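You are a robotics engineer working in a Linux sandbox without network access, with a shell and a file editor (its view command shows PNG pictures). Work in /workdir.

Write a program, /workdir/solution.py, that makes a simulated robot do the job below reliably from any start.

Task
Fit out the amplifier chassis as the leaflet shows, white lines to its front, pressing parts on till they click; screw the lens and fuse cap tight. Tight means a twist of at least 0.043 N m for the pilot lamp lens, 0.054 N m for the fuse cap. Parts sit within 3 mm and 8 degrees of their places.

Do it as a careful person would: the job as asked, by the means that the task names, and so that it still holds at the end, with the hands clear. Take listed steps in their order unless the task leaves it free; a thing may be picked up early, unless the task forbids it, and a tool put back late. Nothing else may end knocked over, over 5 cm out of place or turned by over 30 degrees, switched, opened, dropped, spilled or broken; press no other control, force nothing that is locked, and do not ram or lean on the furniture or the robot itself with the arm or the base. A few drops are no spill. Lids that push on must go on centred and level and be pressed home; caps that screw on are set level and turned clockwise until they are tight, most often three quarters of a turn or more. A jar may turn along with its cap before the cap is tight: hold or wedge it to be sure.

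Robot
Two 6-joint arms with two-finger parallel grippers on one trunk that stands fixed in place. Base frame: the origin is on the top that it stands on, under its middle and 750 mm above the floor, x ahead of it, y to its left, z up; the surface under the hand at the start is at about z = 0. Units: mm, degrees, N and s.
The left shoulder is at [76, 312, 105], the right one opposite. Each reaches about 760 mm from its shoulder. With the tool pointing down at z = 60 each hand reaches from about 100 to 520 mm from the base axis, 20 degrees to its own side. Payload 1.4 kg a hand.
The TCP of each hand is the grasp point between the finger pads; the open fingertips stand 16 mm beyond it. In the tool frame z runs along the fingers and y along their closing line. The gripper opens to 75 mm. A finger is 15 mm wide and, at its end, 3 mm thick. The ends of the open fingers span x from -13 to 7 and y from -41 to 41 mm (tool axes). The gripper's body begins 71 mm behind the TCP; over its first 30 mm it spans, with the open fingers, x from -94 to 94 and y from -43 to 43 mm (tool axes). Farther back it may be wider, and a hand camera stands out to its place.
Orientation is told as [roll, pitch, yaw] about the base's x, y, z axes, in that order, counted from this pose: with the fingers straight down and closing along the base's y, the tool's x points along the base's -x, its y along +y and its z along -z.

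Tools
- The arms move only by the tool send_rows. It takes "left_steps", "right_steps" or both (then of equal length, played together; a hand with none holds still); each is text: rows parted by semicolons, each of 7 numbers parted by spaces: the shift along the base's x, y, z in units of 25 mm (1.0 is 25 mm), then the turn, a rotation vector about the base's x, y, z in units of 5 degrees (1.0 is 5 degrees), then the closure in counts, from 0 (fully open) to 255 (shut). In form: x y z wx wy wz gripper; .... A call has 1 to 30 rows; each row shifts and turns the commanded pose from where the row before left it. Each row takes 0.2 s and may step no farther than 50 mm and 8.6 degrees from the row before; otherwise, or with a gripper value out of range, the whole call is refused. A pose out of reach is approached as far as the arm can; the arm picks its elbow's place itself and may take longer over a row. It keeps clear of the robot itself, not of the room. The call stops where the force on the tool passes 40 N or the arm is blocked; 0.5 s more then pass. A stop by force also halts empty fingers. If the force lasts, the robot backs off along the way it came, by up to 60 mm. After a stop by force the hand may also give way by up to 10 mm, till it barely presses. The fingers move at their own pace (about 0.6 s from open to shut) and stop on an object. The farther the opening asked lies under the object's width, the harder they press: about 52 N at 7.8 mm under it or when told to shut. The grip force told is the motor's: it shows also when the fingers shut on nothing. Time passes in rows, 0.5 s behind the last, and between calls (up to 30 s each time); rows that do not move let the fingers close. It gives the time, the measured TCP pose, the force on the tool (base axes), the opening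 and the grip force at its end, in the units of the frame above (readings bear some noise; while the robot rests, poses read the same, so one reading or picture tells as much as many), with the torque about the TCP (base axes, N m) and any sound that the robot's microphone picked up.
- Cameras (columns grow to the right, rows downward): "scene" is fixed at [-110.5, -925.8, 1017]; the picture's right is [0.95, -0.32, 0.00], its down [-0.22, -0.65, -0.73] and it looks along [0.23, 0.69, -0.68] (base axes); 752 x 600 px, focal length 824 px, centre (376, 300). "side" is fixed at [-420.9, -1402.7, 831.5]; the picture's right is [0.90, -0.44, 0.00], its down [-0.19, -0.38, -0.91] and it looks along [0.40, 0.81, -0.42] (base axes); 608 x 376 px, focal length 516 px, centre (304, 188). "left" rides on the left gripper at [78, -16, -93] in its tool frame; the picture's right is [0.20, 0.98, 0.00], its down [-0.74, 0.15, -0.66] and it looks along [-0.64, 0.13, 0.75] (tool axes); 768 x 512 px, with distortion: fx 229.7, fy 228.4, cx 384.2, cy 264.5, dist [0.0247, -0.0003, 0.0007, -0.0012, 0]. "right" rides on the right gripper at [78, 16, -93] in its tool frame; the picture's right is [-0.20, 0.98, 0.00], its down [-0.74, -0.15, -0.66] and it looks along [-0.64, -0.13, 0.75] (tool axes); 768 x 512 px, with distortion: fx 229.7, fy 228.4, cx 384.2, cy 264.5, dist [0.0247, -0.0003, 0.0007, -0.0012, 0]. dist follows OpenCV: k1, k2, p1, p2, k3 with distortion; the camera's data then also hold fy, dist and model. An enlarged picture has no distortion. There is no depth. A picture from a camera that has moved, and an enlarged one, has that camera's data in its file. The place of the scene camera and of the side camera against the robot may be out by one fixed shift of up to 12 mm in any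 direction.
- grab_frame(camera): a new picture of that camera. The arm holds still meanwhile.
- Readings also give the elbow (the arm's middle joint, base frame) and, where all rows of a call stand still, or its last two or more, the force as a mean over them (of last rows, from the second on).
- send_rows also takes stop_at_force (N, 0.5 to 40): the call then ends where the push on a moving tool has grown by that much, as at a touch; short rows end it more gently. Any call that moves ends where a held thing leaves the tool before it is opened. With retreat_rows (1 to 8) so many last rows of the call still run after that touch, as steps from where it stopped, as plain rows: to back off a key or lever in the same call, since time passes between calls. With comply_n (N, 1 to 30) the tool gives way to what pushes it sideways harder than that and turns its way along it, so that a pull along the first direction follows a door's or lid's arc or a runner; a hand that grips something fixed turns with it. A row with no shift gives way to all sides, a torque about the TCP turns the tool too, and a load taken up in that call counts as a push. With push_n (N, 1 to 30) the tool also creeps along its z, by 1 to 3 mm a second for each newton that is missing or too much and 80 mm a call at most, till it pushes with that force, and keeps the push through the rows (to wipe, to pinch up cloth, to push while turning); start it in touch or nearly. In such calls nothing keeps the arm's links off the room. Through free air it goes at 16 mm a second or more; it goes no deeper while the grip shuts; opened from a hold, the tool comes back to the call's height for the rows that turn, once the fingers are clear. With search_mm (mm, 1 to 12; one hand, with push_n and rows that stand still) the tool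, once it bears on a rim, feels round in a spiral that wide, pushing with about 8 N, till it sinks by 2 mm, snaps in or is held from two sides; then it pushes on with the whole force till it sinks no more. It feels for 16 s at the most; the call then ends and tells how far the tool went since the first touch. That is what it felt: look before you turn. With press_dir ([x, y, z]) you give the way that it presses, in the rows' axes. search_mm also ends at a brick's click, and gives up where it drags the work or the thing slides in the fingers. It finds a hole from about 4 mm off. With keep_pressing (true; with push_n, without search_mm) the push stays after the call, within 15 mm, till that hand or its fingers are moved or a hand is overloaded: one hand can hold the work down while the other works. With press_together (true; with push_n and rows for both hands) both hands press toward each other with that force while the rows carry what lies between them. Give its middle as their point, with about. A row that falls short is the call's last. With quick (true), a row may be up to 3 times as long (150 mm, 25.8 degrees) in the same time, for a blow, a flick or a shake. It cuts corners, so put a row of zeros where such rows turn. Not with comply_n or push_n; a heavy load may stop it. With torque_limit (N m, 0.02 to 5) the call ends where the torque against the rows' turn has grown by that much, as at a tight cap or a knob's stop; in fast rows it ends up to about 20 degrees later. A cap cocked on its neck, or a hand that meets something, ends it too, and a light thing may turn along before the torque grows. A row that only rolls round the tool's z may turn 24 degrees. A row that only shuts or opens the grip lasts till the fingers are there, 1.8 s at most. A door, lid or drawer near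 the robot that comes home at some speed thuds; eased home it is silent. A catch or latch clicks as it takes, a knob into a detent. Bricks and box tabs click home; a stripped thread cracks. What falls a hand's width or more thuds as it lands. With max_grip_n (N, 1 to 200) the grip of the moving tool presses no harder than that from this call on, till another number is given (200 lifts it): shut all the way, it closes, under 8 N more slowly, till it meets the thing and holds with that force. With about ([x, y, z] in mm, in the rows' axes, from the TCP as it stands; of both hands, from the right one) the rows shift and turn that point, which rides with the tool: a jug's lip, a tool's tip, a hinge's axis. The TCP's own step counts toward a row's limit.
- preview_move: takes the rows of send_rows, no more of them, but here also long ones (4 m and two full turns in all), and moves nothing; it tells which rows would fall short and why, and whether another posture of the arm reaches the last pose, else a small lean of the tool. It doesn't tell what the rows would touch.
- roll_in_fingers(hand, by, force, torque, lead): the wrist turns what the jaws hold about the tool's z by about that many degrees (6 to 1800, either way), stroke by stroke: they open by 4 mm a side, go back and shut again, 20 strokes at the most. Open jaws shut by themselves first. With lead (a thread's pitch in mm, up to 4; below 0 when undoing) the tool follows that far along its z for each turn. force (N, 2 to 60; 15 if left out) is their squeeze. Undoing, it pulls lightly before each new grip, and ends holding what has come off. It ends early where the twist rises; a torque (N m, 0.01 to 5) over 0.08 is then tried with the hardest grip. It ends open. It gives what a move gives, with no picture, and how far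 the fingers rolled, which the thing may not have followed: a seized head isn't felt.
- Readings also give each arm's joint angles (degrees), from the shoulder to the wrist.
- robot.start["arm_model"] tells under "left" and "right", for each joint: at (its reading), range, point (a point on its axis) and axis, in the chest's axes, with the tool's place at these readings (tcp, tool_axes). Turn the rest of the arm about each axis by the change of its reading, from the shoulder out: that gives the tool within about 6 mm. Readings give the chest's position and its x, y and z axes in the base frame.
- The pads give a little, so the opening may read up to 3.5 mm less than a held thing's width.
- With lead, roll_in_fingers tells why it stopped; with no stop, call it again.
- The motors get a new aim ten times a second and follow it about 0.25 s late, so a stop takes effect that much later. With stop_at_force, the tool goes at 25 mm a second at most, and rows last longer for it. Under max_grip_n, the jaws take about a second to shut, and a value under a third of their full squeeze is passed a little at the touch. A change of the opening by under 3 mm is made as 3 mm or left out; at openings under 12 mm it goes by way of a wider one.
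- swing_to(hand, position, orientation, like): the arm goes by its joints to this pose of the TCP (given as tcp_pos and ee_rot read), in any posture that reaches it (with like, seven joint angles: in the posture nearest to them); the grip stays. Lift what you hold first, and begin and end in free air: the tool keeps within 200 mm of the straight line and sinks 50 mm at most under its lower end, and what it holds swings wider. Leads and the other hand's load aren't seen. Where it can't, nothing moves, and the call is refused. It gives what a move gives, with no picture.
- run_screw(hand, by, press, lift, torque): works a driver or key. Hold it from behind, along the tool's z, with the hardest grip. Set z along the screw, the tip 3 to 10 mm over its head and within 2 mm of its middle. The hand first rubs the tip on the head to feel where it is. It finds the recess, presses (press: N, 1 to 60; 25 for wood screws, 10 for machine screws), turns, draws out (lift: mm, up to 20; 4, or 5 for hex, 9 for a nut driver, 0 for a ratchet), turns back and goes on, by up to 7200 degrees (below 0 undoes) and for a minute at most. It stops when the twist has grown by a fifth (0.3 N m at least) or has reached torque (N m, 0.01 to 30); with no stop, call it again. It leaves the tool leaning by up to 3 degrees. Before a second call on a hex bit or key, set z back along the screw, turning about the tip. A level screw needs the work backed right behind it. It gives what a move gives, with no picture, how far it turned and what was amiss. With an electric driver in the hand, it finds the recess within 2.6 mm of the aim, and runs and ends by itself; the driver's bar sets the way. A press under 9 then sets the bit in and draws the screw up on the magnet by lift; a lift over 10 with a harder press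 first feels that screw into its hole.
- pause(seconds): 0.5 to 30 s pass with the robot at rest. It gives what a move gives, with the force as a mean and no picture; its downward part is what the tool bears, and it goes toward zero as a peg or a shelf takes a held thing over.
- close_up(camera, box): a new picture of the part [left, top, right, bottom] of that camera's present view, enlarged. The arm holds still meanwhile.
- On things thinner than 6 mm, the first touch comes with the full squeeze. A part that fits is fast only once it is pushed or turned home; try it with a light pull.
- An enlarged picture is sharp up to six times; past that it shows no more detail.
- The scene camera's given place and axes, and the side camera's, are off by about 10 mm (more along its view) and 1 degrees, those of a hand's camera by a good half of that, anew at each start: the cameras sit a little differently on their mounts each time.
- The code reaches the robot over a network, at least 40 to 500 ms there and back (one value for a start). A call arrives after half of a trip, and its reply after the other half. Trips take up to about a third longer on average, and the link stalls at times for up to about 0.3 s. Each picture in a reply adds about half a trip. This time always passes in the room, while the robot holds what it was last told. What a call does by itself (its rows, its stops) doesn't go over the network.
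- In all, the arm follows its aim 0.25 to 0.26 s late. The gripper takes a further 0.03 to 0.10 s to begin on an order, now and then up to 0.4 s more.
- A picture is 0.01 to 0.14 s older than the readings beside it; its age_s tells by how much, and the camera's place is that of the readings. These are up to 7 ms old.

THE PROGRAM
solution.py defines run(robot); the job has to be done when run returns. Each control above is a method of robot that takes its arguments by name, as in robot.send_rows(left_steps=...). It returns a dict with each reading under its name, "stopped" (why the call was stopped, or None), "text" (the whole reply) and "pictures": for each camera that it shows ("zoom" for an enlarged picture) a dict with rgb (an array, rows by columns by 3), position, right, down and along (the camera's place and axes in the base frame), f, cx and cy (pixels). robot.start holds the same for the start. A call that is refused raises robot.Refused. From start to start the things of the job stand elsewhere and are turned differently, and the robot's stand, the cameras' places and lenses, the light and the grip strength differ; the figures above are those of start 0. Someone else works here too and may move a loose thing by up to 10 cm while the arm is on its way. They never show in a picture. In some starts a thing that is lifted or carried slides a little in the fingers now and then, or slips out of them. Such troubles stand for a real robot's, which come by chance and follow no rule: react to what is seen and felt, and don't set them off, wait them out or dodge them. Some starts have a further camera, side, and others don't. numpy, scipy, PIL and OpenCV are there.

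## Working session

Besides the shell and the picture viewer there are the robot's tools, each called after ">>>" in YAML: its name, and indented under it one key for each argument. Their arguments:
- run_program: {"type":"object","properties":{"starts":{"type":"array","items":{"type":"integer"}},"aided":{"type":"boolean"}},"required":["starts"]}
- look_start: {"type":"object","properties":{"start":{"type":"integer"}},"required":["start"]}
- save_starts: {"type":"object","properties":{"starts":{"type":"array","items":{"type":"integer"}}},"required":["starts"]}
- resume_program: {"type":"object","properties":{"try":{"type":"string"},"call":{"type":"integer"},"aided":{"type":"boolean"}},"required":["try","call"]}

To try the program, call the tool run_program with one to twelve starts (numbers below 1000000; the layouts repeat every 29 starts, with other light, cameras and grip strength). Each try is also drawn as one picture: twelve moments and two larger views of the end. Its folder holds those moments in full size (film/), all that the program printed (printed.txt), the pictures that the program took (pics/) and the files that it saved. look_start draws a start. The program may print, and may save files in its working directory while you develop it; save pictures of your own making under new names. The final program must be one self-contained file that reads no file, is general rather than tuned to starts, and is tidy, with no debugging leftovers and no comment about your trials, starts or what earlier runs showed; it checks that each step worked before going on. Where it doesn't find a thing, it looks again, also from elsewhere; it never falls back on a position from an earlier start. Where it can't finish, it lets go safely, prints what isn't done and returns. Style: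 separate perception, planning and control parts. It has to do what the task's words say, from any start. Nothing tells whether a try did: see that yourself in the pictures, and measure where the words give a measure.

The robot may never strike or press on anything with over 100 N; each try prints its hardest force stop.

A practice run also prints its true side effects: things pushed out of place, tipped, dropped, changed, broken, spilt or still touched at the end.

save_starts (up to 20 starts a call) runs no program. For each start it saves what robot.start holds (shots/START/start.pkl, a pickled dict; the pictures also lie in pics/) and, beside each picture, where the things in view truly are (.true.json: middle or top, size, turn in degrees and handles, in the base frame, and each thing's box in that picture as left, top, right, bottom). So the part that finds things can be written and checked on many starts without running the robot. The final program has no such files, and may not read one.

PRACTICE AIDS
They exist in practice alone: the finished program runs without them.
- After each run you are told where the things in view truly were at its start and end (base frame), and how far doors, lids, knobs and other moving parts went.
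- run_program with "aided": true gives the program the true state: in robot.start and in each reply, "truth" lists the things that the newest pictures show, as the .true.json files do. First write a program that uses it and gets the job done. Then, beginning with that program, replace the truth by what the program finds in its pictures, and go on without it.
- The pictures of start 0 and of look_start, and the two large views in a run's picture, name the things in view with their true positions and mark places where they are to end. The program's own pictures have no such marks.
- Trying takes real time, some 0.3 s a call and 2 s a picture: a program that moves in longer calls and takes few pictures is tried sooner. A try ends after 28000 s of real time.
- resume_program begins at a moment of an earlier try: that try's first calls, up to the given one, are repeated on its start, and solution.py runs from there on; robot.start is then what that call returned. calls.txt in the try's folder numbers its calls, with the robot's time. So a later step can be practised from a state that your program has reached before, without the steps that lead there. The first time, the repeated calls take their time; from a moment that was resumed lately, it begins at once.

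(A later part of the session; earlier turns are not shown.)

```bash
cd /workdir; awk '$1>=505 && $1<=545' runs/030_start206/log.txt | cut -c1-260
```

```text
 505   849     rub 1.5 foot[-3. 168.3 103.8] t0.9 F[-0.5 0.4 0.2] Mz0.00 gap23.9 g51 aim[-0.7 -0.4 -2.2]
 505   849   slip_past True
 506   852     glide 1 foot[-2.2 166.7 66.2] t0.9 F[0.6 1.9 6.1] Mz-0.05 gap23.9 g51 aim[-0.5 -1.7 -5.9]
 507   859     rub 1.5 foot[-3.5 167.4 60.9] t0.4 F[0.8 -0.8 0.5] Mz0.02 gap23.9 g51 aim[-1.1 -0.2 -1.8]
 507   859   slip_past True
 508   860   press 12 foot[-3.5 168.4 58.7] t0.6 F[0. 1.4 10. ] Mz0.01 gap23.9 g50 aim[-3.2 1.1 -11.9] 
 509   862   press 20 foot[-3.9 168.3 58.2] t0.7 F[-0.4 -0.6 19.4] Mz0.03 gap23.9 g51 aim[-5.8 3.7 -22.8] 
 510   863    > heard: snap
 510   863   press 28 foot[-4.4 167.4 55.8] t0.6 F[0.5 0. 24.7] Mz-0.03 gap23.9 g51 aim[-8.6 7. -29.9] CLICK
 512   866   release foot[-3.3 166.5 58.6] t0.4 F[-0.6 1. -2.1] Mz-0.04 gap23.9 g51 aim[0.4 -1.3 0.9] moved [0. 0.2 -0. ]
 515   868   inplace #77 cam0.2 True like 0.85 shield [ -3. 165. 91.] t0.0 | err [0. 0. 0.] t0
 515   868 SEAT preamp tube 2 shield cpu 104 mem 342 real 1957
 515   868  TAKE left park c41.9 [92.7 -459.7 22.2] t90 lean50 h62 gap26 tool40>50 to [-65. 325. 9.] t0
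 517   881    travel off 5.0/0.4 13s [-57.8 47.9 56.6 35.9 15.2 21.4] [-58.1 48.1 57. 35.5 15. 21.4]
 519   881   again #78 unplaced cam0.0 True moved 2.5 like 0.64 shield [ 90.5 -460. 21. ] t90.0 | err [-1.5 0. -0. ] t90
 523   887   grip moved [0.5 -0.2 0.6] foot[96.2 -491. 21. ] t90.0 F[-0.3 -0.3 0.1] Mz0.00 gap25.1 g51 aim[-0.3 0.8 -0. ]
 523   887 PRINT shield: a pose is out of the left arm's reach
 524   890    get_clear left [-0.8 0.9 33.5]
 526   890   inhand #79 unplaced cam0.0  by [0.7 -0.1 0.7] like 0.60 shield [ 90.7 -459.1 54.9] t90.1 | err [-1.3 0.9 0.9] t90
 527   894    get_clear left [0. -0.1 -0.1]
 528   897    get_clear left [-0. -0. 0.1]
 528   897 PRINT shield: the left arm finds no clear path
 529   900    get_clear left [-0.3 -0.4 -0.8]
 531   900   inhand #80 unplaced cam0.0  by [-0.1 -0.2 0.1] like 0.57 shield [ 90.2 -459.8 54.2] t89.8 | err [-1.8 0.2 0.2] t90
 532   904    get_clear left [-0.7 0.4 -2.1]
 533   907    get_clear left [-0.6 -0.5 1.7]
 533   907 PRINT shield: the left arm finds no clear path
 534   910    get_clear left [-0.1 0.2 0.4]
 536   910   inhand #81 unplaced cam0.0  by [-0.3 -0.3 0.8] like 0.56 shield [ 88.3 -460.1 54.9] t89.7 | err [-0.7 0.9 0.9] t90
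 538   926    travel off 1.1/0.9 15s [96.9 -1. 136. 51.6 48.2 -73.4] [96.9 -0.6 136. 51.6 48.7 -73.9]
 540   926   inhand #82 cam0.6  by [1.4 -0.1 0.7] like 0.88 shield [-64.4 324.9 55.4] t0.9 | err [ 0.6 -0.1 0.4] t1
 541   928     glide 1 foot[-63.8 323.6 9.5] t0.6 F[0.3 -1.2 -0.4] Mz0.03 gap25.1 g51 aim[-0.9 0.8 -0.5]
 542   930     glide 1 foot[-64.1 324.1 9.4] t0.7 F[-0.6 -1.6 2.2] Mz0.03 gap25.1 g51 aim[-0.4 0.3 -4.4]
 543   930     glide 1 foot[-63.7 323.6 9.7] t0.9 F[-0.5 -0.6 -0.7] Mz-0.01 gap25.1 g51 aim[-0.9 0.7 -0.6]
 543   930   touch_down None
 545   933   release foot[-63.7 323.6 9.7] t0.9 F[-0.5 -0.6 -0.7] Mz-0.01 gap25.1 g51 aim[-0.9 0.7 -0.6] moved [-0. -0.3 -0. ]
```

```bash
cd /workdir; awk '$1>=243 && $1<=275' runs/030_start217/log.txt | cut -c1-260; for s in 213 225; do echo == $s; grep -B6 -A4 -iE "> .*(stopped|force)" runs/030_start$s/log.txt | cut -c1-220 | head -40; done; echo == 215;  awk '$1>=688 && $1<=705' runs/030_start215/log.txt | cut -c1-220
```

```text
 243   458   grip moved [-0.1 0.1 -0. ] foot[-47. 399.1 9. ] t0.0 F[-0.6 -0.2 -0.7] Mz0.00 gap19.5 g57 aim[0.2 0. 0.7]
 244   460   taken foot[-47.5 398.9 31.1] t0.5 F[-1.1 -1.5 -0.9] Mz0.01 gap19.5 g57 aim[0.2 -0.1 2.9]
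 247   465   inhand #37 cam0.4  by [0.6 2. 0.8] like 0.48 preamp tu [ -0.4 170.3 104.7] t1.3 | err [-0.4 0.3 1.7] t1
 252   473     glide 1 foot[-3.2 164.9 63.8] t0.2 F[0. 1. 0.2] Mz0.04 gap19.5 g57 aim[0.3 0.2 -3.6]
 253   474     glide 1 foot[-4.8 163.8 68.1] t1.4 F[1.1 1. 1.2] Mz-0.05 gap19.5 g57 aim[-2.6 -3. -3. ]
 254   476     glide 1 foot[-1.7 166.9 67.4] t0.2 F[-0.6 -1.7 -0.9] Mz0.02 gap19.5 g57 aim[3.5 2.8 -2.4]
 255   478     glide 2 foot[-4.1 164.9 67.7] t0.4 F[0.4 1.1 5.8] Mz-0.04 gap19.5 g57 aim[1.2 0.5 -7.6]
 255   478   is_caught True
 255   478   slip_past True
 256   479   press 12 foot[-4.5 166. 67.1] t0.6 F[0.4 -0.1 8.5] Mz0.01 gap19.5 g57 aim[-0.9 3.9 -12.8] 
 257   481   press 20 foot[-4.6 166.6 66.6] t0.7 F[0.3 -0.9 15.8] Mz-0.04 gap19.5 g57 aim[-3.1 6.2 -21.6] 
 258   482   press 28 foot[-5.5 166.7 65.5] t0.8 F[1.3 0.1 24.3] Mz0.00 gap19.5 g57 aim[-4.7 9. -29.6] 
 259   483   press 35 foot[-6.8 166.5 62.6] t1.0 F[1.6 1.1 29.7] Mz0.01 gap19.5 g57 aim[-6.5 11.6 -35.2] 
 260   485   press 41 foot[-6.9 166.5 62. ] t1.1 F[1.3 2. 37.9] Mz0.00 gap19.5 g57 aim[-9.2 13.7 -43.6] 
 261   486    > stopped in row 2 (left hand): the force on the tool passed its limit at 46 N (the readings are from after the stop); the commanded pose is now the measured one
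 262   488   press 47 foot[-10.6 160.4 67.5] t1.1 F[-0.4 -0.9 4.8] Mz-0.01 gap19.5 g57 aim[0. -0.1 0. ] 
 264   490     glide 1 foot[-4.4 167.3 70. ] t1.0 F[-0.9 -0.9 -0.6] Mz0.01 gap19.5 g57 aim[1.4 -1.8 5.6]
 265   492     glide 1 foot[-0.6 168.5 67.6] t1.4 F[0.2 0.6 6.6] Mz-0.01 gap19.5 g57 aim[-1.9 -2.7 -0. ]
 265   492   is_stuck True
 266   493   release foot[-0.6 168.5 67.6] t1.4 F[0.2 0.6 6.6] Mz-0.01 gap19.5 g57 aim[-1.9 -2.7 -0. ] moved [1.3 0.4 -2.3]
 270   498   grip moved [0.4 -0.2 0.4] foot[-0.6 168.5 67.6] t1.4 F[0.1 0.4 -0.2] Mz-0.01 gap0.0 g40 aim[-0.7 -0.7 -0.5]
 271   500   release foot[-0.6 168.5 67.6] t1.4 F[0.1 0.4 -0.2] Mz-0.01 gap0.0 g40 aim[-0.7 -0.7 -0.5] moved [0.1 0. 0.1]
 271   500 PRINT preamp tube: the fingers did not close on the preamp tube
 272   503    get_clear left [1.7 0.9 55.1]
 273   505    get_clear right [-1. -0.6 -0.2]
 273   505  TAKE left SEAT c3.3 [-1. 167.9 95.9] t1 lean0 h38 gap20 tool1>0 to [-3. 165. 60.] t0
== 213
 803  1418   release foot[-59.8 -93.6 59.2] t0.4 F[-0.6 -0.7 -0.9] Mz0.06 gap17.7 g15 aim[1.5 1. 0.4] moved [-0.6 -0. 0. ]
 807  1426   grip moved [0.1 -0.4 -0.2] foot[-59. -95. 59.5] t0.0 F[0.1 0.3 -0.3] Mz-0.02 gap17.7 g15 aim[-0.9 0.4 0.5]
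 808  1430   twist 108 got 108 False foot[-59.5 -93.5 59. ] t0.9 F[-1.8 -1. 2. ] Mz0.04 gap17.7 g15 aim[1.3 1.1 -1. ]
 810  1432   release foot[-59.5 -93.3 59.1] t0.9 F[0.2 0. -0.1] Mz0.01 gap17.7 g15 aim[0.8 0.6 0.9] moved [0.7 0.1 0.2]
 813  1438     settle 1.1/0.5 > 1.6/0.6 in 2
 814  1440   grip moved [-0.5 -0.6 -1.1] foot[-59. -95. 59.5] t0.0 F[0.5 -0.7 1.1] Mz-0.01 gap17.7 g16 aim[0.5 -0.6 1.8]
 815  1445    > stopped in row 18 (left hand): the torque grew by the amount asked; the commanded pose is now the measured one
 816  1446   twist 108 got 102 True foot[-61.1 -94.5 59.2] t0.6 F[1.2 0.5 0.5] Mz0.07 gap17.7 g16 aim[-0.4 0. -0.1]
 817  1447    > stopped in row 1 (left hand): the torque grew by the amount asked; the commanded pose is now the measured one
 818  1448   twist 6 got 2 True foot[-61.2 -94.3 59.2] t0.6 F[-0.1 1.4 -1.3] Mz0.03 gap17.7 g15 aim[0. 0. 0.]
 820  1450   release foot[-61. -93.4 59.3] t0.5 F[-0.3 1.3 -1.5] Mz0.02 gap17.7 g15 aim[0.8 0.6 2. ] moved [0.5 -0.3 0.2]
 823  1452   inplace #107 cam0.4 True like 0.58 pilot lam [-59. -95. 67.] t0.0 | err [0. 0. 0.] t0
 823  1452 SEAT fuse holder fuse cap cpu 135 mem 339 real 3357
--
 860  1548   twist 240 got 239 False foot[-59.6 -158.8 71.4] t0.8 F[-0.1 0.4 1.7] Mz0.01 gap19.7 g30 aim[-0. -1.5 -2.3]
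 862  1551   release foot[-60. -158.8 71.4] t0.7 F[-2.4 -0.3 0.6] Mz0.01 gap19.7 g30 aim[0.9 -1.8 -0.2] moved [0.2 -0.4 -0.5]
 865  1560   grip moved [0.2 0.1 0.2] foot[-59. -160. 71.6] t0.0 F[0. 1.3 1.4] Mz-0.01 gap20.0 g31 aim[0.2 -0.3 -0.4]
 867  1570   twist 240 got 240 False foot[-59.8 -158.6 70.2] t0.7 F[0. -0.2 3.5] Mz0.02 gap20.0 g30 aim[-0. -1. -2.]
 869  1572   release foot[-59.5 -159. 70.4] t0.8 F[-1.5 0.8 0.2] Mz-0.04 gap20.0 g30 aim[-0.4 -0.6 -0.3] moved [0.1 -0.1 -0.2]
 872  1581   grip moved [-0.1 0. -0.4] foot[-59. -160. 70.6] t0.0 F[-0.4 0.2 0.8] Mz0.00 gap20.0 g30 aim[0.5 -0.4 0.7]
 873  1588    > stopped in row 25 (right hand): the torque grew by the amount asked; the commanded pose is now the measured one
 874  1589   twist 240 got 141 True foot[-59.6 -159.2 70.1] t0.1 F[-0.5 -0.4 -0.4] Mz-0.05 gap20.0 g31 aim[-0.1 -0. -0. ]
 875  1590    > stopped in row 2 (right hand): the torque grew by the amount asked; the commanded pose is now the measured one
 876  1592   twist 96 got 2 True foot[-59.1 -158.6 70.1] t0.2 F[-0.7 -0.7 0.5] Mz-0.07 gap19.7 g30 aim[-0.1 -0. -0. ]
 878  1594   release foot[-59.2 -159.4 70.2] t0.2 F[-0.4 -0.3 -0.6] Mz-0.05 gap19.7 g29 aim[0.2 -1.1 1. ] moved [0.4 -1.6 0.6]
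 881  1595   inplace #110 cam0.4 True like 0.86 fuse cap [ -59. -160. 83.] t0.0 | err [0. 0. 0.] t0
 881  1595 SEAT shaft 1 red knob cpu 137 mem 339 real 3759
--
1018  1847   touch_down None
1020  1849   release foot[-95.4 -243.8 9.1] t0.2 F[0.4 -0.3 0.6] Mz0.00 gap17.4 g53 aim[0.4 -1.2 -0.7] moved [0.2 -0. -0.1]
1021  1851  TAKE left SEAT c7.6 [-95.4 -243.8 18.1] t0 lean0 h23 gap18 tool0>0 to [-59. 69. 61.] t0
1026  1867   again #129 cam0.6 True moved 0.7 like 0.94 black kno [ -95.9 -244.1 18.6] t0.0 l-60
1029  1871     settle 1.5/0.4 > 1.5/0.4 in 0
1029  1871     close_in True 2 [-0.1 -0.8 -1.3] tcp[-96.9 -244.9 33.4] F[-0.7 -0.6 -0.6] Mz-0.04 gap35.1 g0 aim[-0. 0.9 -1.3]
1030  1873    > stopped in row 1 (left hand): the force on the tool passed its limit at 40 N (the readings are from after the stop); the commanded pose is now the measured one
1030  1873   grip moved [-0.8 -2. 2.3] foot[-95.9 -244.1 9.5] t0.0 F[0.5 -0.2 0.4] Mz-0.02 gap18.0 g53 aim[0. 0. 0.]
1031  1874   taken foot[-97.8 -242.9 28.2] t0.6 F[0.1 1.1 -0.9] Mz0.02 gap18.0 g53 aim[1.7 -3.8 6.3]
1034  1881   inhand #130 cam0.4  by [1.6 -2. 1.3] like 0.88 black kno [-55.3 62.8 89.1] t0.6 l-177
1039  1887     glide 1 foot[-59.2 68.3 70. ] t0.5 F[-1.2 -1. 5. ] Mz0.01 gap18.0 g53 aim[0.3 0.5 -5. ]
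== 225
 619   973   twist 96 got 95 False foot[-56.9 -93.2 60.5] t0.4 F[-0.5 -0.3 2.5] Mz0.02 gap18.0 g14 aim[-1.3 -1.4 -1.4]
 621   975   release foot[-58. -93.3 60.7] t0.5 F[0.2 1.2 -0.8] Mz-0.02 gap18.0 g14 aim[-0.7 -1.6 0.4] moved [0.1 -0.1 0. ]
 623   980   grip moved [0.2 -0.5 -0.9] foot[-59. -95. 60.7] t0.0 F[1.5 -1.5 0.7] Mz-0.01 gap17.8 g14 aim[-1. -0.1 0.6]
 624   984   twist 96 got 96 False foot[-57. -93.1 60.4] t0.2 F[0.1 -0.5 1.2] Mz0.02 gap17.8 g15 aim[-1.4 -1.6 -1.4]
 626   985   release foot[-57.3 -93.3 60.5] t0.3 F[-1. 1.6 -0.1] Mz-0.01 gap17.6 g15 aim[-1.4 -1.6 0.5] moved [-0.6 0.9 -0.1]
 630   992   grip moved [0.1 -0.6 -0.1] foot[-59. -95. 60.5] t0.0 F[0.1 0.2 -0.3] Mz-0.02 gap18.0 g15 aim[-0.7 -0.2 0.7]
 631   996    > stopped in row 9 (left hand): the torque grew by the amount asked; the commanded pose is now the measured one
 632   997   twist 96 got 44 True foot[-58.1 -93.5 60.8] t0.5 F[1.3 -0.4 -0.2] Mz0.00 gap18.0 g15 aim[-0.1 0.2 0. ]
 633  1001   twist 54 got 53 False foot[-57. -93.4 60.6] t0.5 F[0.1 -0.4 0.4] Mz0.05 gap18.0 g15 aim[-1.9 -1.4 -1.7]
 635  1003   release foot[-57.4 -93.4 60.7] t0.5 F[0.9 0.5 0.3] Mz-0.01 gap18.0 g15 aim[-1.5 -1.4 0.2] moved [-0.5 2.1 0.2]
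 638  1008   grip moved [0.3 -0.3 -0. ] foot[-59. -95. 60.2] t0.0 F[0.7 0.1 1.8] Mz-0.01 gap18.0 g14 aim[0. 0.2 0.4]
 639  1012    > stopped in row 9 (left hand): the torque grew by the amount asked; the commanded pose is now the measured one
 640  1013   twist 96 got 40 True foot[-58.9 -95.3 60.3] t0.4 F[-0.2 0.2 0.3] Mz-0.03 gap17.6 g15 aim[-0.1 -0. -0. ]
 641  1014    > stopped in row 3 (left hand): the torque grew by the amount asked; the commanded pose is now the measured one
 642  1015   twist 60 got 4 True foot[-59.2 -95.7 60.3] t0.2 F[-0.1 0.5 0.2] Mz0.04 gap17.6 g15 aim[-0.1 0.1 -0. ]
 644  1017   release foot[-59.2 -95.6 60.3] t0.2 F[-0.2 -0.1 0.3] Mz0.06 gap17.6 g15 aim[0.1 0.6 0.1] moved [-0.2 0.2 0. ]
 647  1018   inplace #76 cam0.4 True like 0.56 pilot lam [-59. -95. 67.] t0.0 | err [0. 0. 0.] t0
 647  1018 SEAT fuse holder fuse cap cpu 108 mem 341 real 2724
--
 684  1105   twist 234 got 234 False foot[-57.4 -158.7 71.4] t0.6 F[1.3 -1.2 2.8] Mz0.05 gap20.0 g28 aim[-1.6 0.6 -1.6]
 686  1107   release foot[-57.9 -158.8 71.2] t0.6 F[0. 0.3 0.7] Mz0.00 gap20.0 g28 aim[-1.5 0.3 0.5] moved [-0.3 -0. -0.2]
 690  1116   grip moved [0. -0.5 0.1] foot[-59. -160. 71.3] t0.0 F[0.8 0.4 0. ] Mz0.00 gap19.8 g29 aim[0.4 0.4 0.8]
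 692  1125   twist 234 got 234 False foot[-57.8 -158.6 70.4] t0.9 F[1.6 -0.6 0.9] Mz0.02 gap19.8 g29 aim[-1.1 0.5 -1.1]
 694  1127   release foot[-57.3 -158.1 70.3] t0.9 F[-0.5 0.2 -0.4] Mz0.01 gap19.8 g29 aim[-2.3 -0.2 1. ] moved [-0.1 -0.1 -0. ]
 698  1137   grip moved [-0. -0.4 -0.2] foot[-59. -160. 70.5] t0.0 F[-0.2 -1.4 1.5] Mz0.02 gap20.0 g28 aim[0.3 0.4 0.7]
 699  1144    > stopped in row 27 (left hand): the torque grew by the amount asked; the commanded pose is now the measured one
 700  1145   twist 234 got 153 True foot[-58.8 -159.3 70.2] t0.4 F[-0.5 0.5 0.9] Mz-0.05 gap20.0 g27 aim[0.1 0.2 -0.1]
 701  1146    > stopped in row 2 (left hand): the torque grew by the amount asked; the commanded pose is now the measured one
 702  1147   twist 78 got 3 True foot[-58.7 -159.7 70.1] t0.2 F[0.3 0.2 -1.1] Mz-0.03 gap20.0 g27 aim[0.1 -0. 0. ]
 704  1149   release foot[-59.8 -159.5 70.4] t0.1 F[0.3 2.7 -1.5] Mz-0.07 gap20.0 g27 aim[-0.8 -0.6 0.8] moved [-0.7 -0.9 -0.1]
 707  1150   inplace #79 cam0.3 True like 0.72 fuse cap [ -59. -160. 83.] t0.0 | err [0. 0. 0.] t0
 707  1150 SEAT shaft 1 red knob cpu 111 mem 341 real 3203
--
 790  1291   touch_down None
 792  1293   release foot[-64.2 -257.4 9.3] t0.1 F[0. -0.3 -0.2] Mz0.01 gap18.0 g59 aim[-0.9 -2.6 -0.5] moved [-0.2 -0.7 -0.3]
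 793  1295  TAKE left SEAT c12.2 [-64.2 -257.4 18.4] t0 lean12 h22 gap18 tool12>12 to [-59. 69. 61.] t0
 797  1308   again #90 cam0.5 True moved 0.8 like 0.86 black kno [ -64.9 -257.2 18.2] t0.0 l149 | err [ 0.1 -0.2 0.2] t0 dl-1
 801  1312     settle 2.0/0.1 > 2.9/0.3 in 1
 801  1312     close_in True 3 [0.8 0.6 2.7] tcp[-68.5 -257.6 28.5] F[-0.1 -0.8 2.3] Mz-0.01 gap35.0 g0 aim[0.4 -0.4 2.8]
 802  1313    > stopped in row 1 (left hand): the force on the tool passed its limit at 40 N (the readings are from after the stop); the commanded pose is now the measured one
== 215
 689  1082   inplace #78 cam0.3 True like 0.84 red knob [-59. 165. 70.] t0.0 l180 | err [ 0. 0. -1.] t0 dl1
 689  1082 SEAT shaft 2 black knob cpu 105 mem 344 real 2957
 689  1082  TAKE left SEAT c14.5 [-26.9 -351.6 18.4] t0 lean12 h22 gap18 tool12>12 to [-59. 117. 61.] t0
 693  1092   again #79 cam0.0 True moved 1.2 like 0.84 black kno [ -25.8 -351.2 18.7] t0.0 l121
 697  1095     settle 2.0/0.4 > 4.6/0.5 in 1
 697  1095     close_in False 3 [1.3 0.5 4.3] tcp[-29.5 -350.7 27.2] F[0.2 -0.8 0.1] Mz-0.01 gap34.9 g0 aim[0.4 -0.5 4.5]
 697  1095 PRINT black knob: the fingers met something on their way to the black knob
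 698  1098    get_clear left [-4.2 0.4 37.3]
 699  1099    get_clear right [-0.4 0.2 -0.4]
 699  1099  TAKE left SEAT c20.5 [-25.8 -351.2 18.7] t0 lean12 h24 gap18 tool12>12 to [-59. 117. 61.] t0
 702  1100   again #80 cam0.1 True moved 0.7 like 0.83 black kno [ -26.5 -351.4 18.8] t0.0 l120
 705  1103     settle 1.4/0.4 > 1.4/0.4 in 0
```

```bash
cd /workdir; awk '$1>=273 && $1<=330' runs/030_start217/log.txt | cut -c1-220 | head -50; cat dev/st4.py
```

```text
 273   505    get_clear right [-1. -0.6 -0.2]
 273   505  TAKE left SEAT c3.3 [-1. 167.9 95.9] t1 lean0 h38 gap20 tool1>0 to [-3. 165. 60.] t0
 276   506   again #38 cam0.2 False moved 0.0 like -0.32 preamp tu [ -1. 167.9 95.9] t1.4
 276   506  SEARCH preamp tube [-1. 167.9 95.9]
 277   510    get_clear left [-0.9 -0.2 0.4]
 280   514  searched True ['preamp tu [-37.8 142.4 69.5] t90.0 | err [ 0.2 -0.6 0.5] t90']
 280   514   replan
 280   514  TAKE left park c25.7 [-58.3 320.2 19.6] t90 lean66 h39 gap20 tool24>66 to [70. 175. 59.] t0
 283   520   again #40 cam0.7 True moved 1.2 like 0.63 preamp tu [-58.4 321. 18.7] t90.0 | err [-0.4 1. -0.3] t90
 287   527   grip moved [0.2 -0. 0. ] foot[-58.8 349.3 18.7] t90.0 F[0.4 0.3 0.7] Mz0.00 gap19.5 g57 aim[-0.6 0.1 -0.5]
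 288   529   taken foot[-54.1 350.1 42.8] t89.8 F[-0.5 0. -0.1] Mz-0.01 gap19.2 g57 aim[0.5 -0.7 1.2]
 291   536   inhand #41 cam0.4  by [-0.1 1.8 -0. ] like 0.22 preamp tu [ 70.3 176.8 101.6] t1.1 | err [ 0.3 -1.2 -1.4] t1
 292   539     glide 1 foot[70. 177. 60.1] t0.5 F[-0.3 0.1 0.1] Mz-0.04 gap19.2 g57 aim[0.2 -1.7 -1.1]
 293   540     glide 1 foot[70.8 176.2 57.6] t0.4 F[-0.5 -0.5 0.5] Mz0.03 gap19.2 g57 aim[-0.6 -0.8 -2.6]
 294   542     glide 1 foot[72.7 174.8 57.2] t1.3 F[-0.7 0.6 2.5] Mz-0.05 gap19.2 g57 aim[-2.2 -0.5 -6. ]
 295   543     glide 1 foot[72.3 175. 57.6] t1.2 F[-0.1 0.4 -0.5] Mz0.00 gap19.2 g57 aim[-1.8 -0.8 -0.7]
 295   543   touch_down None
 297   545   release foot[72.3 175. 57.6] t1.2 F[-0.1 0.4 -0.5] Mz0.00 gap19.2 g57 aim[-1.8 -0.8 -0.7] moved [-0.4 -0.1 0.3]
 298   547  TAKE left SEAT c3.1 [72. 175.5 85.9] t1 lean0 h38 gap20 tool1>0 to [-3. 165. 60.] t0
 301   554   again #42 cam0.1 True moved 1.6 like 0.45 preamp tu [ 72.3 175.6 87.4] t0.0 | err [0.3 0.6 0.4] t0
 304   560     settle 1.4/0.1 > 1.4/0.1 in 0
 305   561   grip moved [0.2 0.1 -0.5] foot[72.3 175.6 59.1] t0.0 F[0.2 0.5 1.2] Mz0.04 gap19.2 g57 aim[-1.1 0.8 0.3]
 306   563   taken foot[74.3 175. 81. ] t0.1 F[-0.8 0.1 -1.2] Mz-0.06 gap19.2 g57 aim[-0.8 0.4 3.1]
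 309   566   inhand #43 cam0.3  by [-0.2 1.2 0.2] like 0.45 preamp tu [ -3.4 166.7 104.7] t1.0 | err [ 0.6 0.7 -0.3] t0
 313   572     glide 1 foot[-1.8 166. 61.7] t0.3 F[0.4 -0.5 0.4] Mz0.00 gap19.2 g57 aim[-1. -1. -1.4]
 313   572   slip_past True
 314   574   press 12 foot[-2.2 167.6 60.4] t0.3 F[1.2 0.2 10.9] Mz0.05 gap19.2 g57 aim[-3.9 2. -12.1] 
 315   575   press 20 foot[-2.4 167.9 59.6] t0.3 F[0.5 0. 18. ] Mz-0.01 gap19.2 g57 aim[-6.4 4.6 -21.3] 
 316   577    > heard: snap
 316   577   press 28 foot[-3. 167.9 57. ] t0.4 F[0.6 -1.4 23.9] Mz0.02 gap19.2 g57 aim[-9.2 7.6 -28. ] CLICK
 318   580   release foot[-2.4 166.1 60.2] t0.1 F[0.2 0.3 0.1] Mz-0.01 gap19.2 g58 aim[-0.7 -1. -0.2] moved [0. 0. 0.]
 321   582   inplace #44 cam0.2 True like 0.46 preamp tu [ -3. 165. 88.3] t0.0 | err [0. 0. 0.3] t0
 321   582 SEAT preamp socket 2 preamp tube cpu 68 mem 345 real 1269
 321   582  TAKE left park c20.0 [-23. 275.7 19.6] t90 lean57 h46 gap20 tool33>57 to [-50. 370. 9.] t0
 324   589   again #45 cam0.2 True moved 1.0 like 0.71 preamp tu [-22.8 275.3 18.7] t90.0 | err [ 0.2 0.3 -0.3] t90
 328   596   grip moved [-0.6 -0.7 -0.4] foot[-13.9 248.4 18.7] t90.0 F[-0.1 -0.5 -0.1] Mz0.03 gap19.0 g57 aim[-0.3 0.4 0.6]
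 329   598   taken foot[-12.9 252.2 40.7] t90.2 F[0.2 -0.1 -0.8] Mz-0.01 gap19.0 g57 aim[-0.7 1.1 3.7]
import sys,re,glob,math
CY={0:100,1:200,2:100,3:200,4:200,5:200,6:200,7:50,8:100,9:200,10:100,11:150,12:200,13:200,14:150,15:50,16:100,17:100,18:150,19:200,20:200,21:200,22:200,23:150,24:100,25:100,26:100,27:50,28:150}
R={}
for run in sys.argv[1:]:
  for f in sorted(glob.glob(f'/workdir/runs/{run}_start*/log.txt')):
    s=int(f.split('start')[1].split('/')[0]); n=0; r=0
    for l in open(f):
        m=re.match(r' *\d+ +\d+ SEAT (.*) cpu',l)
        if m: kind=m[1].split()[-1]; kind='preamp' if 'preamp socket' in l else kind
        m=re.search(r'TAKE (\w+) SEAT .* to \[(.*?)\]',l)
        if m: x,y,_=map(float,m[2].split()); r=math.hypot(x+199,y-((300 if m[1]=='left' else -300)-CY[s%29])); n=0
        if ' rub ' in l: n+=1
        if 'slip_past' in l: R.setdefault(kind,{}).setdefault(min(int(r//50),6)*50,[]).append(str(n)+('' if 'True' in l else 'F')); n=0
for k,v in R.items(): print(k,' | '.join(f"{r}: {' '.join(sorted(v[r]))}" for r in sorted(v)))
```

```bash
cd /workdir; awk '$1>=797 && $1<=815' runs/030_start225/log.txt | cut -c1-220; grep -h -B7 "is_caught" runs/0{29,30}_start*/log.txt | grep -E "is_caught" | awk '{print $4}' | sort | uniq -c
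```

```text
 797  1308   again #90 cam0.5 True moved 0.8 like 0.86 black kno [ -64.9 -257.2 18.2] t0.0 l149 | err [ 0.1 -0.2 0.2] t0 dl-1
 801  1312     settle 2.0/0.1 > 2.9/0.3 in 1
 801  1312     close_in True 3 [0.8 0.6 2.7] tcp[-68.5 -257.6 28.5] F[-0.1 -0.8 2.3] Mz-0.01 gap35.0 g0 aim[0.4 -0.4 2.8]
 802  1313    > stopped in row 1 (left hand): the force on the tool passed its limit at 40 N (the readings are from after the stop); the commanded pose is now the measured one
 802  1313   grip moved [-0.4 -1.7 5.1] foot[-64.9 -257.2 9.2] t0.0 F[0.5 1.1 0.2] Mz-0.01 gap18.0 g59 aim[0. 0. 0.]
 803  1314   taken foot[-65. -257.1 27.4] t0.3 F[-0.6 0.3 0. ] Mz0.01 gap18.0 g59 aim[0.3 -0.9 6.8]
 806  1321   inhand #91 cam0.3  by [0.1 2.4 0.8] like 0.73 black kno [-56.5 72. 92.5] t0.6 l-176 | err [ 0.5 1. -0.5] t0 dl-2
 806  1321 PRINT black knob: the black knob has slid in the fingers
 807  1323    get_clear left [-3.9 -1. 8.3]
 809  1323   inhand #92 cam0.4  by [0.1 0.1 -0.1] like 0.78 black kno [-60.3 71.2 100.8] t0.2 l-174 | err [ 0.7 1.2 -0.2] t0 dl0
 812  1328   inhand #93 cam0.6  by [0.3 -1.4 -0.1] like 0.82 black kno [-92.9 276.4 34.6] t0.3 l136 | err [ 1.1 0.4 -0.4] t0 dl1
 813  1330     glide 1 foot[-94.7 280.8 9. ] t0.1 F[-0.1 0.7 -0.5] Mz0.02 gap18.0 g59 aim[0. -1. -0.]
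 814  1331     glide 1 foot[-94.4 281.1 8.4] t0.1 F[0.8 0.1 4.5] Mz0.05 gap18.0 g59 aim[-0.6 -1.1 -3.4]
 815  1332     glide 1 foot[-94.5 281.1 8.6] t0.3 F[1.7 -0.4 2.8] Mz0.02 gap18.0 g59 aim[-0.3 -1.2 -0.4]
 815  1332   touch_down None
     28 False
     52 True
```

```bash
cd /workdir && ls && wc -l src/*.py && cat b.sh && ls bak
```

```text
b.sh
bak
dev
exp
l.sh
pics
runs
shots
solution.py
src
start0
v
   217 src/a1_geometry.py
   153 src/a2_bench.py
   141 src/a3_parts.py
    72 src/b_view.py
   387 src/c_register.py
   201 src/d_scan.py
   287 src/e_find.py
   189 src/f_paths.py
   435 src/g_moves.py
   220 src/h_arm.py
   250 src/i_cell.py
   401 src/j_job.py
  2953 total
#!/bin/sh
# ./b.sh NAME: src + logging harness + exp/NAME.py ; ./b.sh alone: the deliverable
if [ -z "$1" ]; then cat src/*.py > solution.py; else cat src/*.py exp/h.py exp/$1.py > solution.py; fi; python -c "import ast;ast.parse(open('solution.py').read())"
src_0
src_1
src_2
src_3
src_4
src_5
src_6
src_7
src_8
src_9
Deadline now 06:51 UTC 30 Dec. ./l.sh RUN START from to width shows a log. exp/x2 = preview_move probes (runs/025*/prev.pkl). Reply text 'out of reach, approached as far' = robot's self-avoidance
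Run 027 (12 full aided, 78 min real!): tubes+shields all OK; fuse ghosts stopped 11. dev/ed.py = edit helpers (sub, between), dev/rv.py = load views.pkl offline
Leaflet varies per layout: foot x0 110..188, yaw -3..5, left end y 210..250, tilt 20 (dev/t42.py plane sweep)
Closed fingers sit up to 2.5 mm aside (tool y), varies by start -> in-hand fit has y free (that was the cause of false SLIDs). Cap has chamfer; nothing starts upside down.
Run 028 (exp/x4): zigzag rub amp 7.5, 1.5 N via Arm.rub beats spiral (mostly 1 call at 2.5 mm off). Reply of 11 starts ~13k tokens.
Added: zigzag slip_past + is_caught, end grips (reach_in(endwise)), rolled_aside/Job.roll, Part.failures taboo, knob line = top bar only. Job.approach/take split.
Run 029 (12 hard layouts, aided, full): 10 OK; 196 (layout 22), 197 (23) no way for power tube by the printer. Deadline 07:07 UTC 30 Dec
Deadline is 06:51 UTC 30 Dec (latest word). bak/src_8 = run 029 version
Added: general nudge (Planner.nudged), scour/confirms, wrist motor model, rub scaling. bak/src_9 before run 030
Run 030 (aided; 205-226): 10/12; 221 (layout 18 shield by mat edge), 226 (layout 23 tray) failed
```

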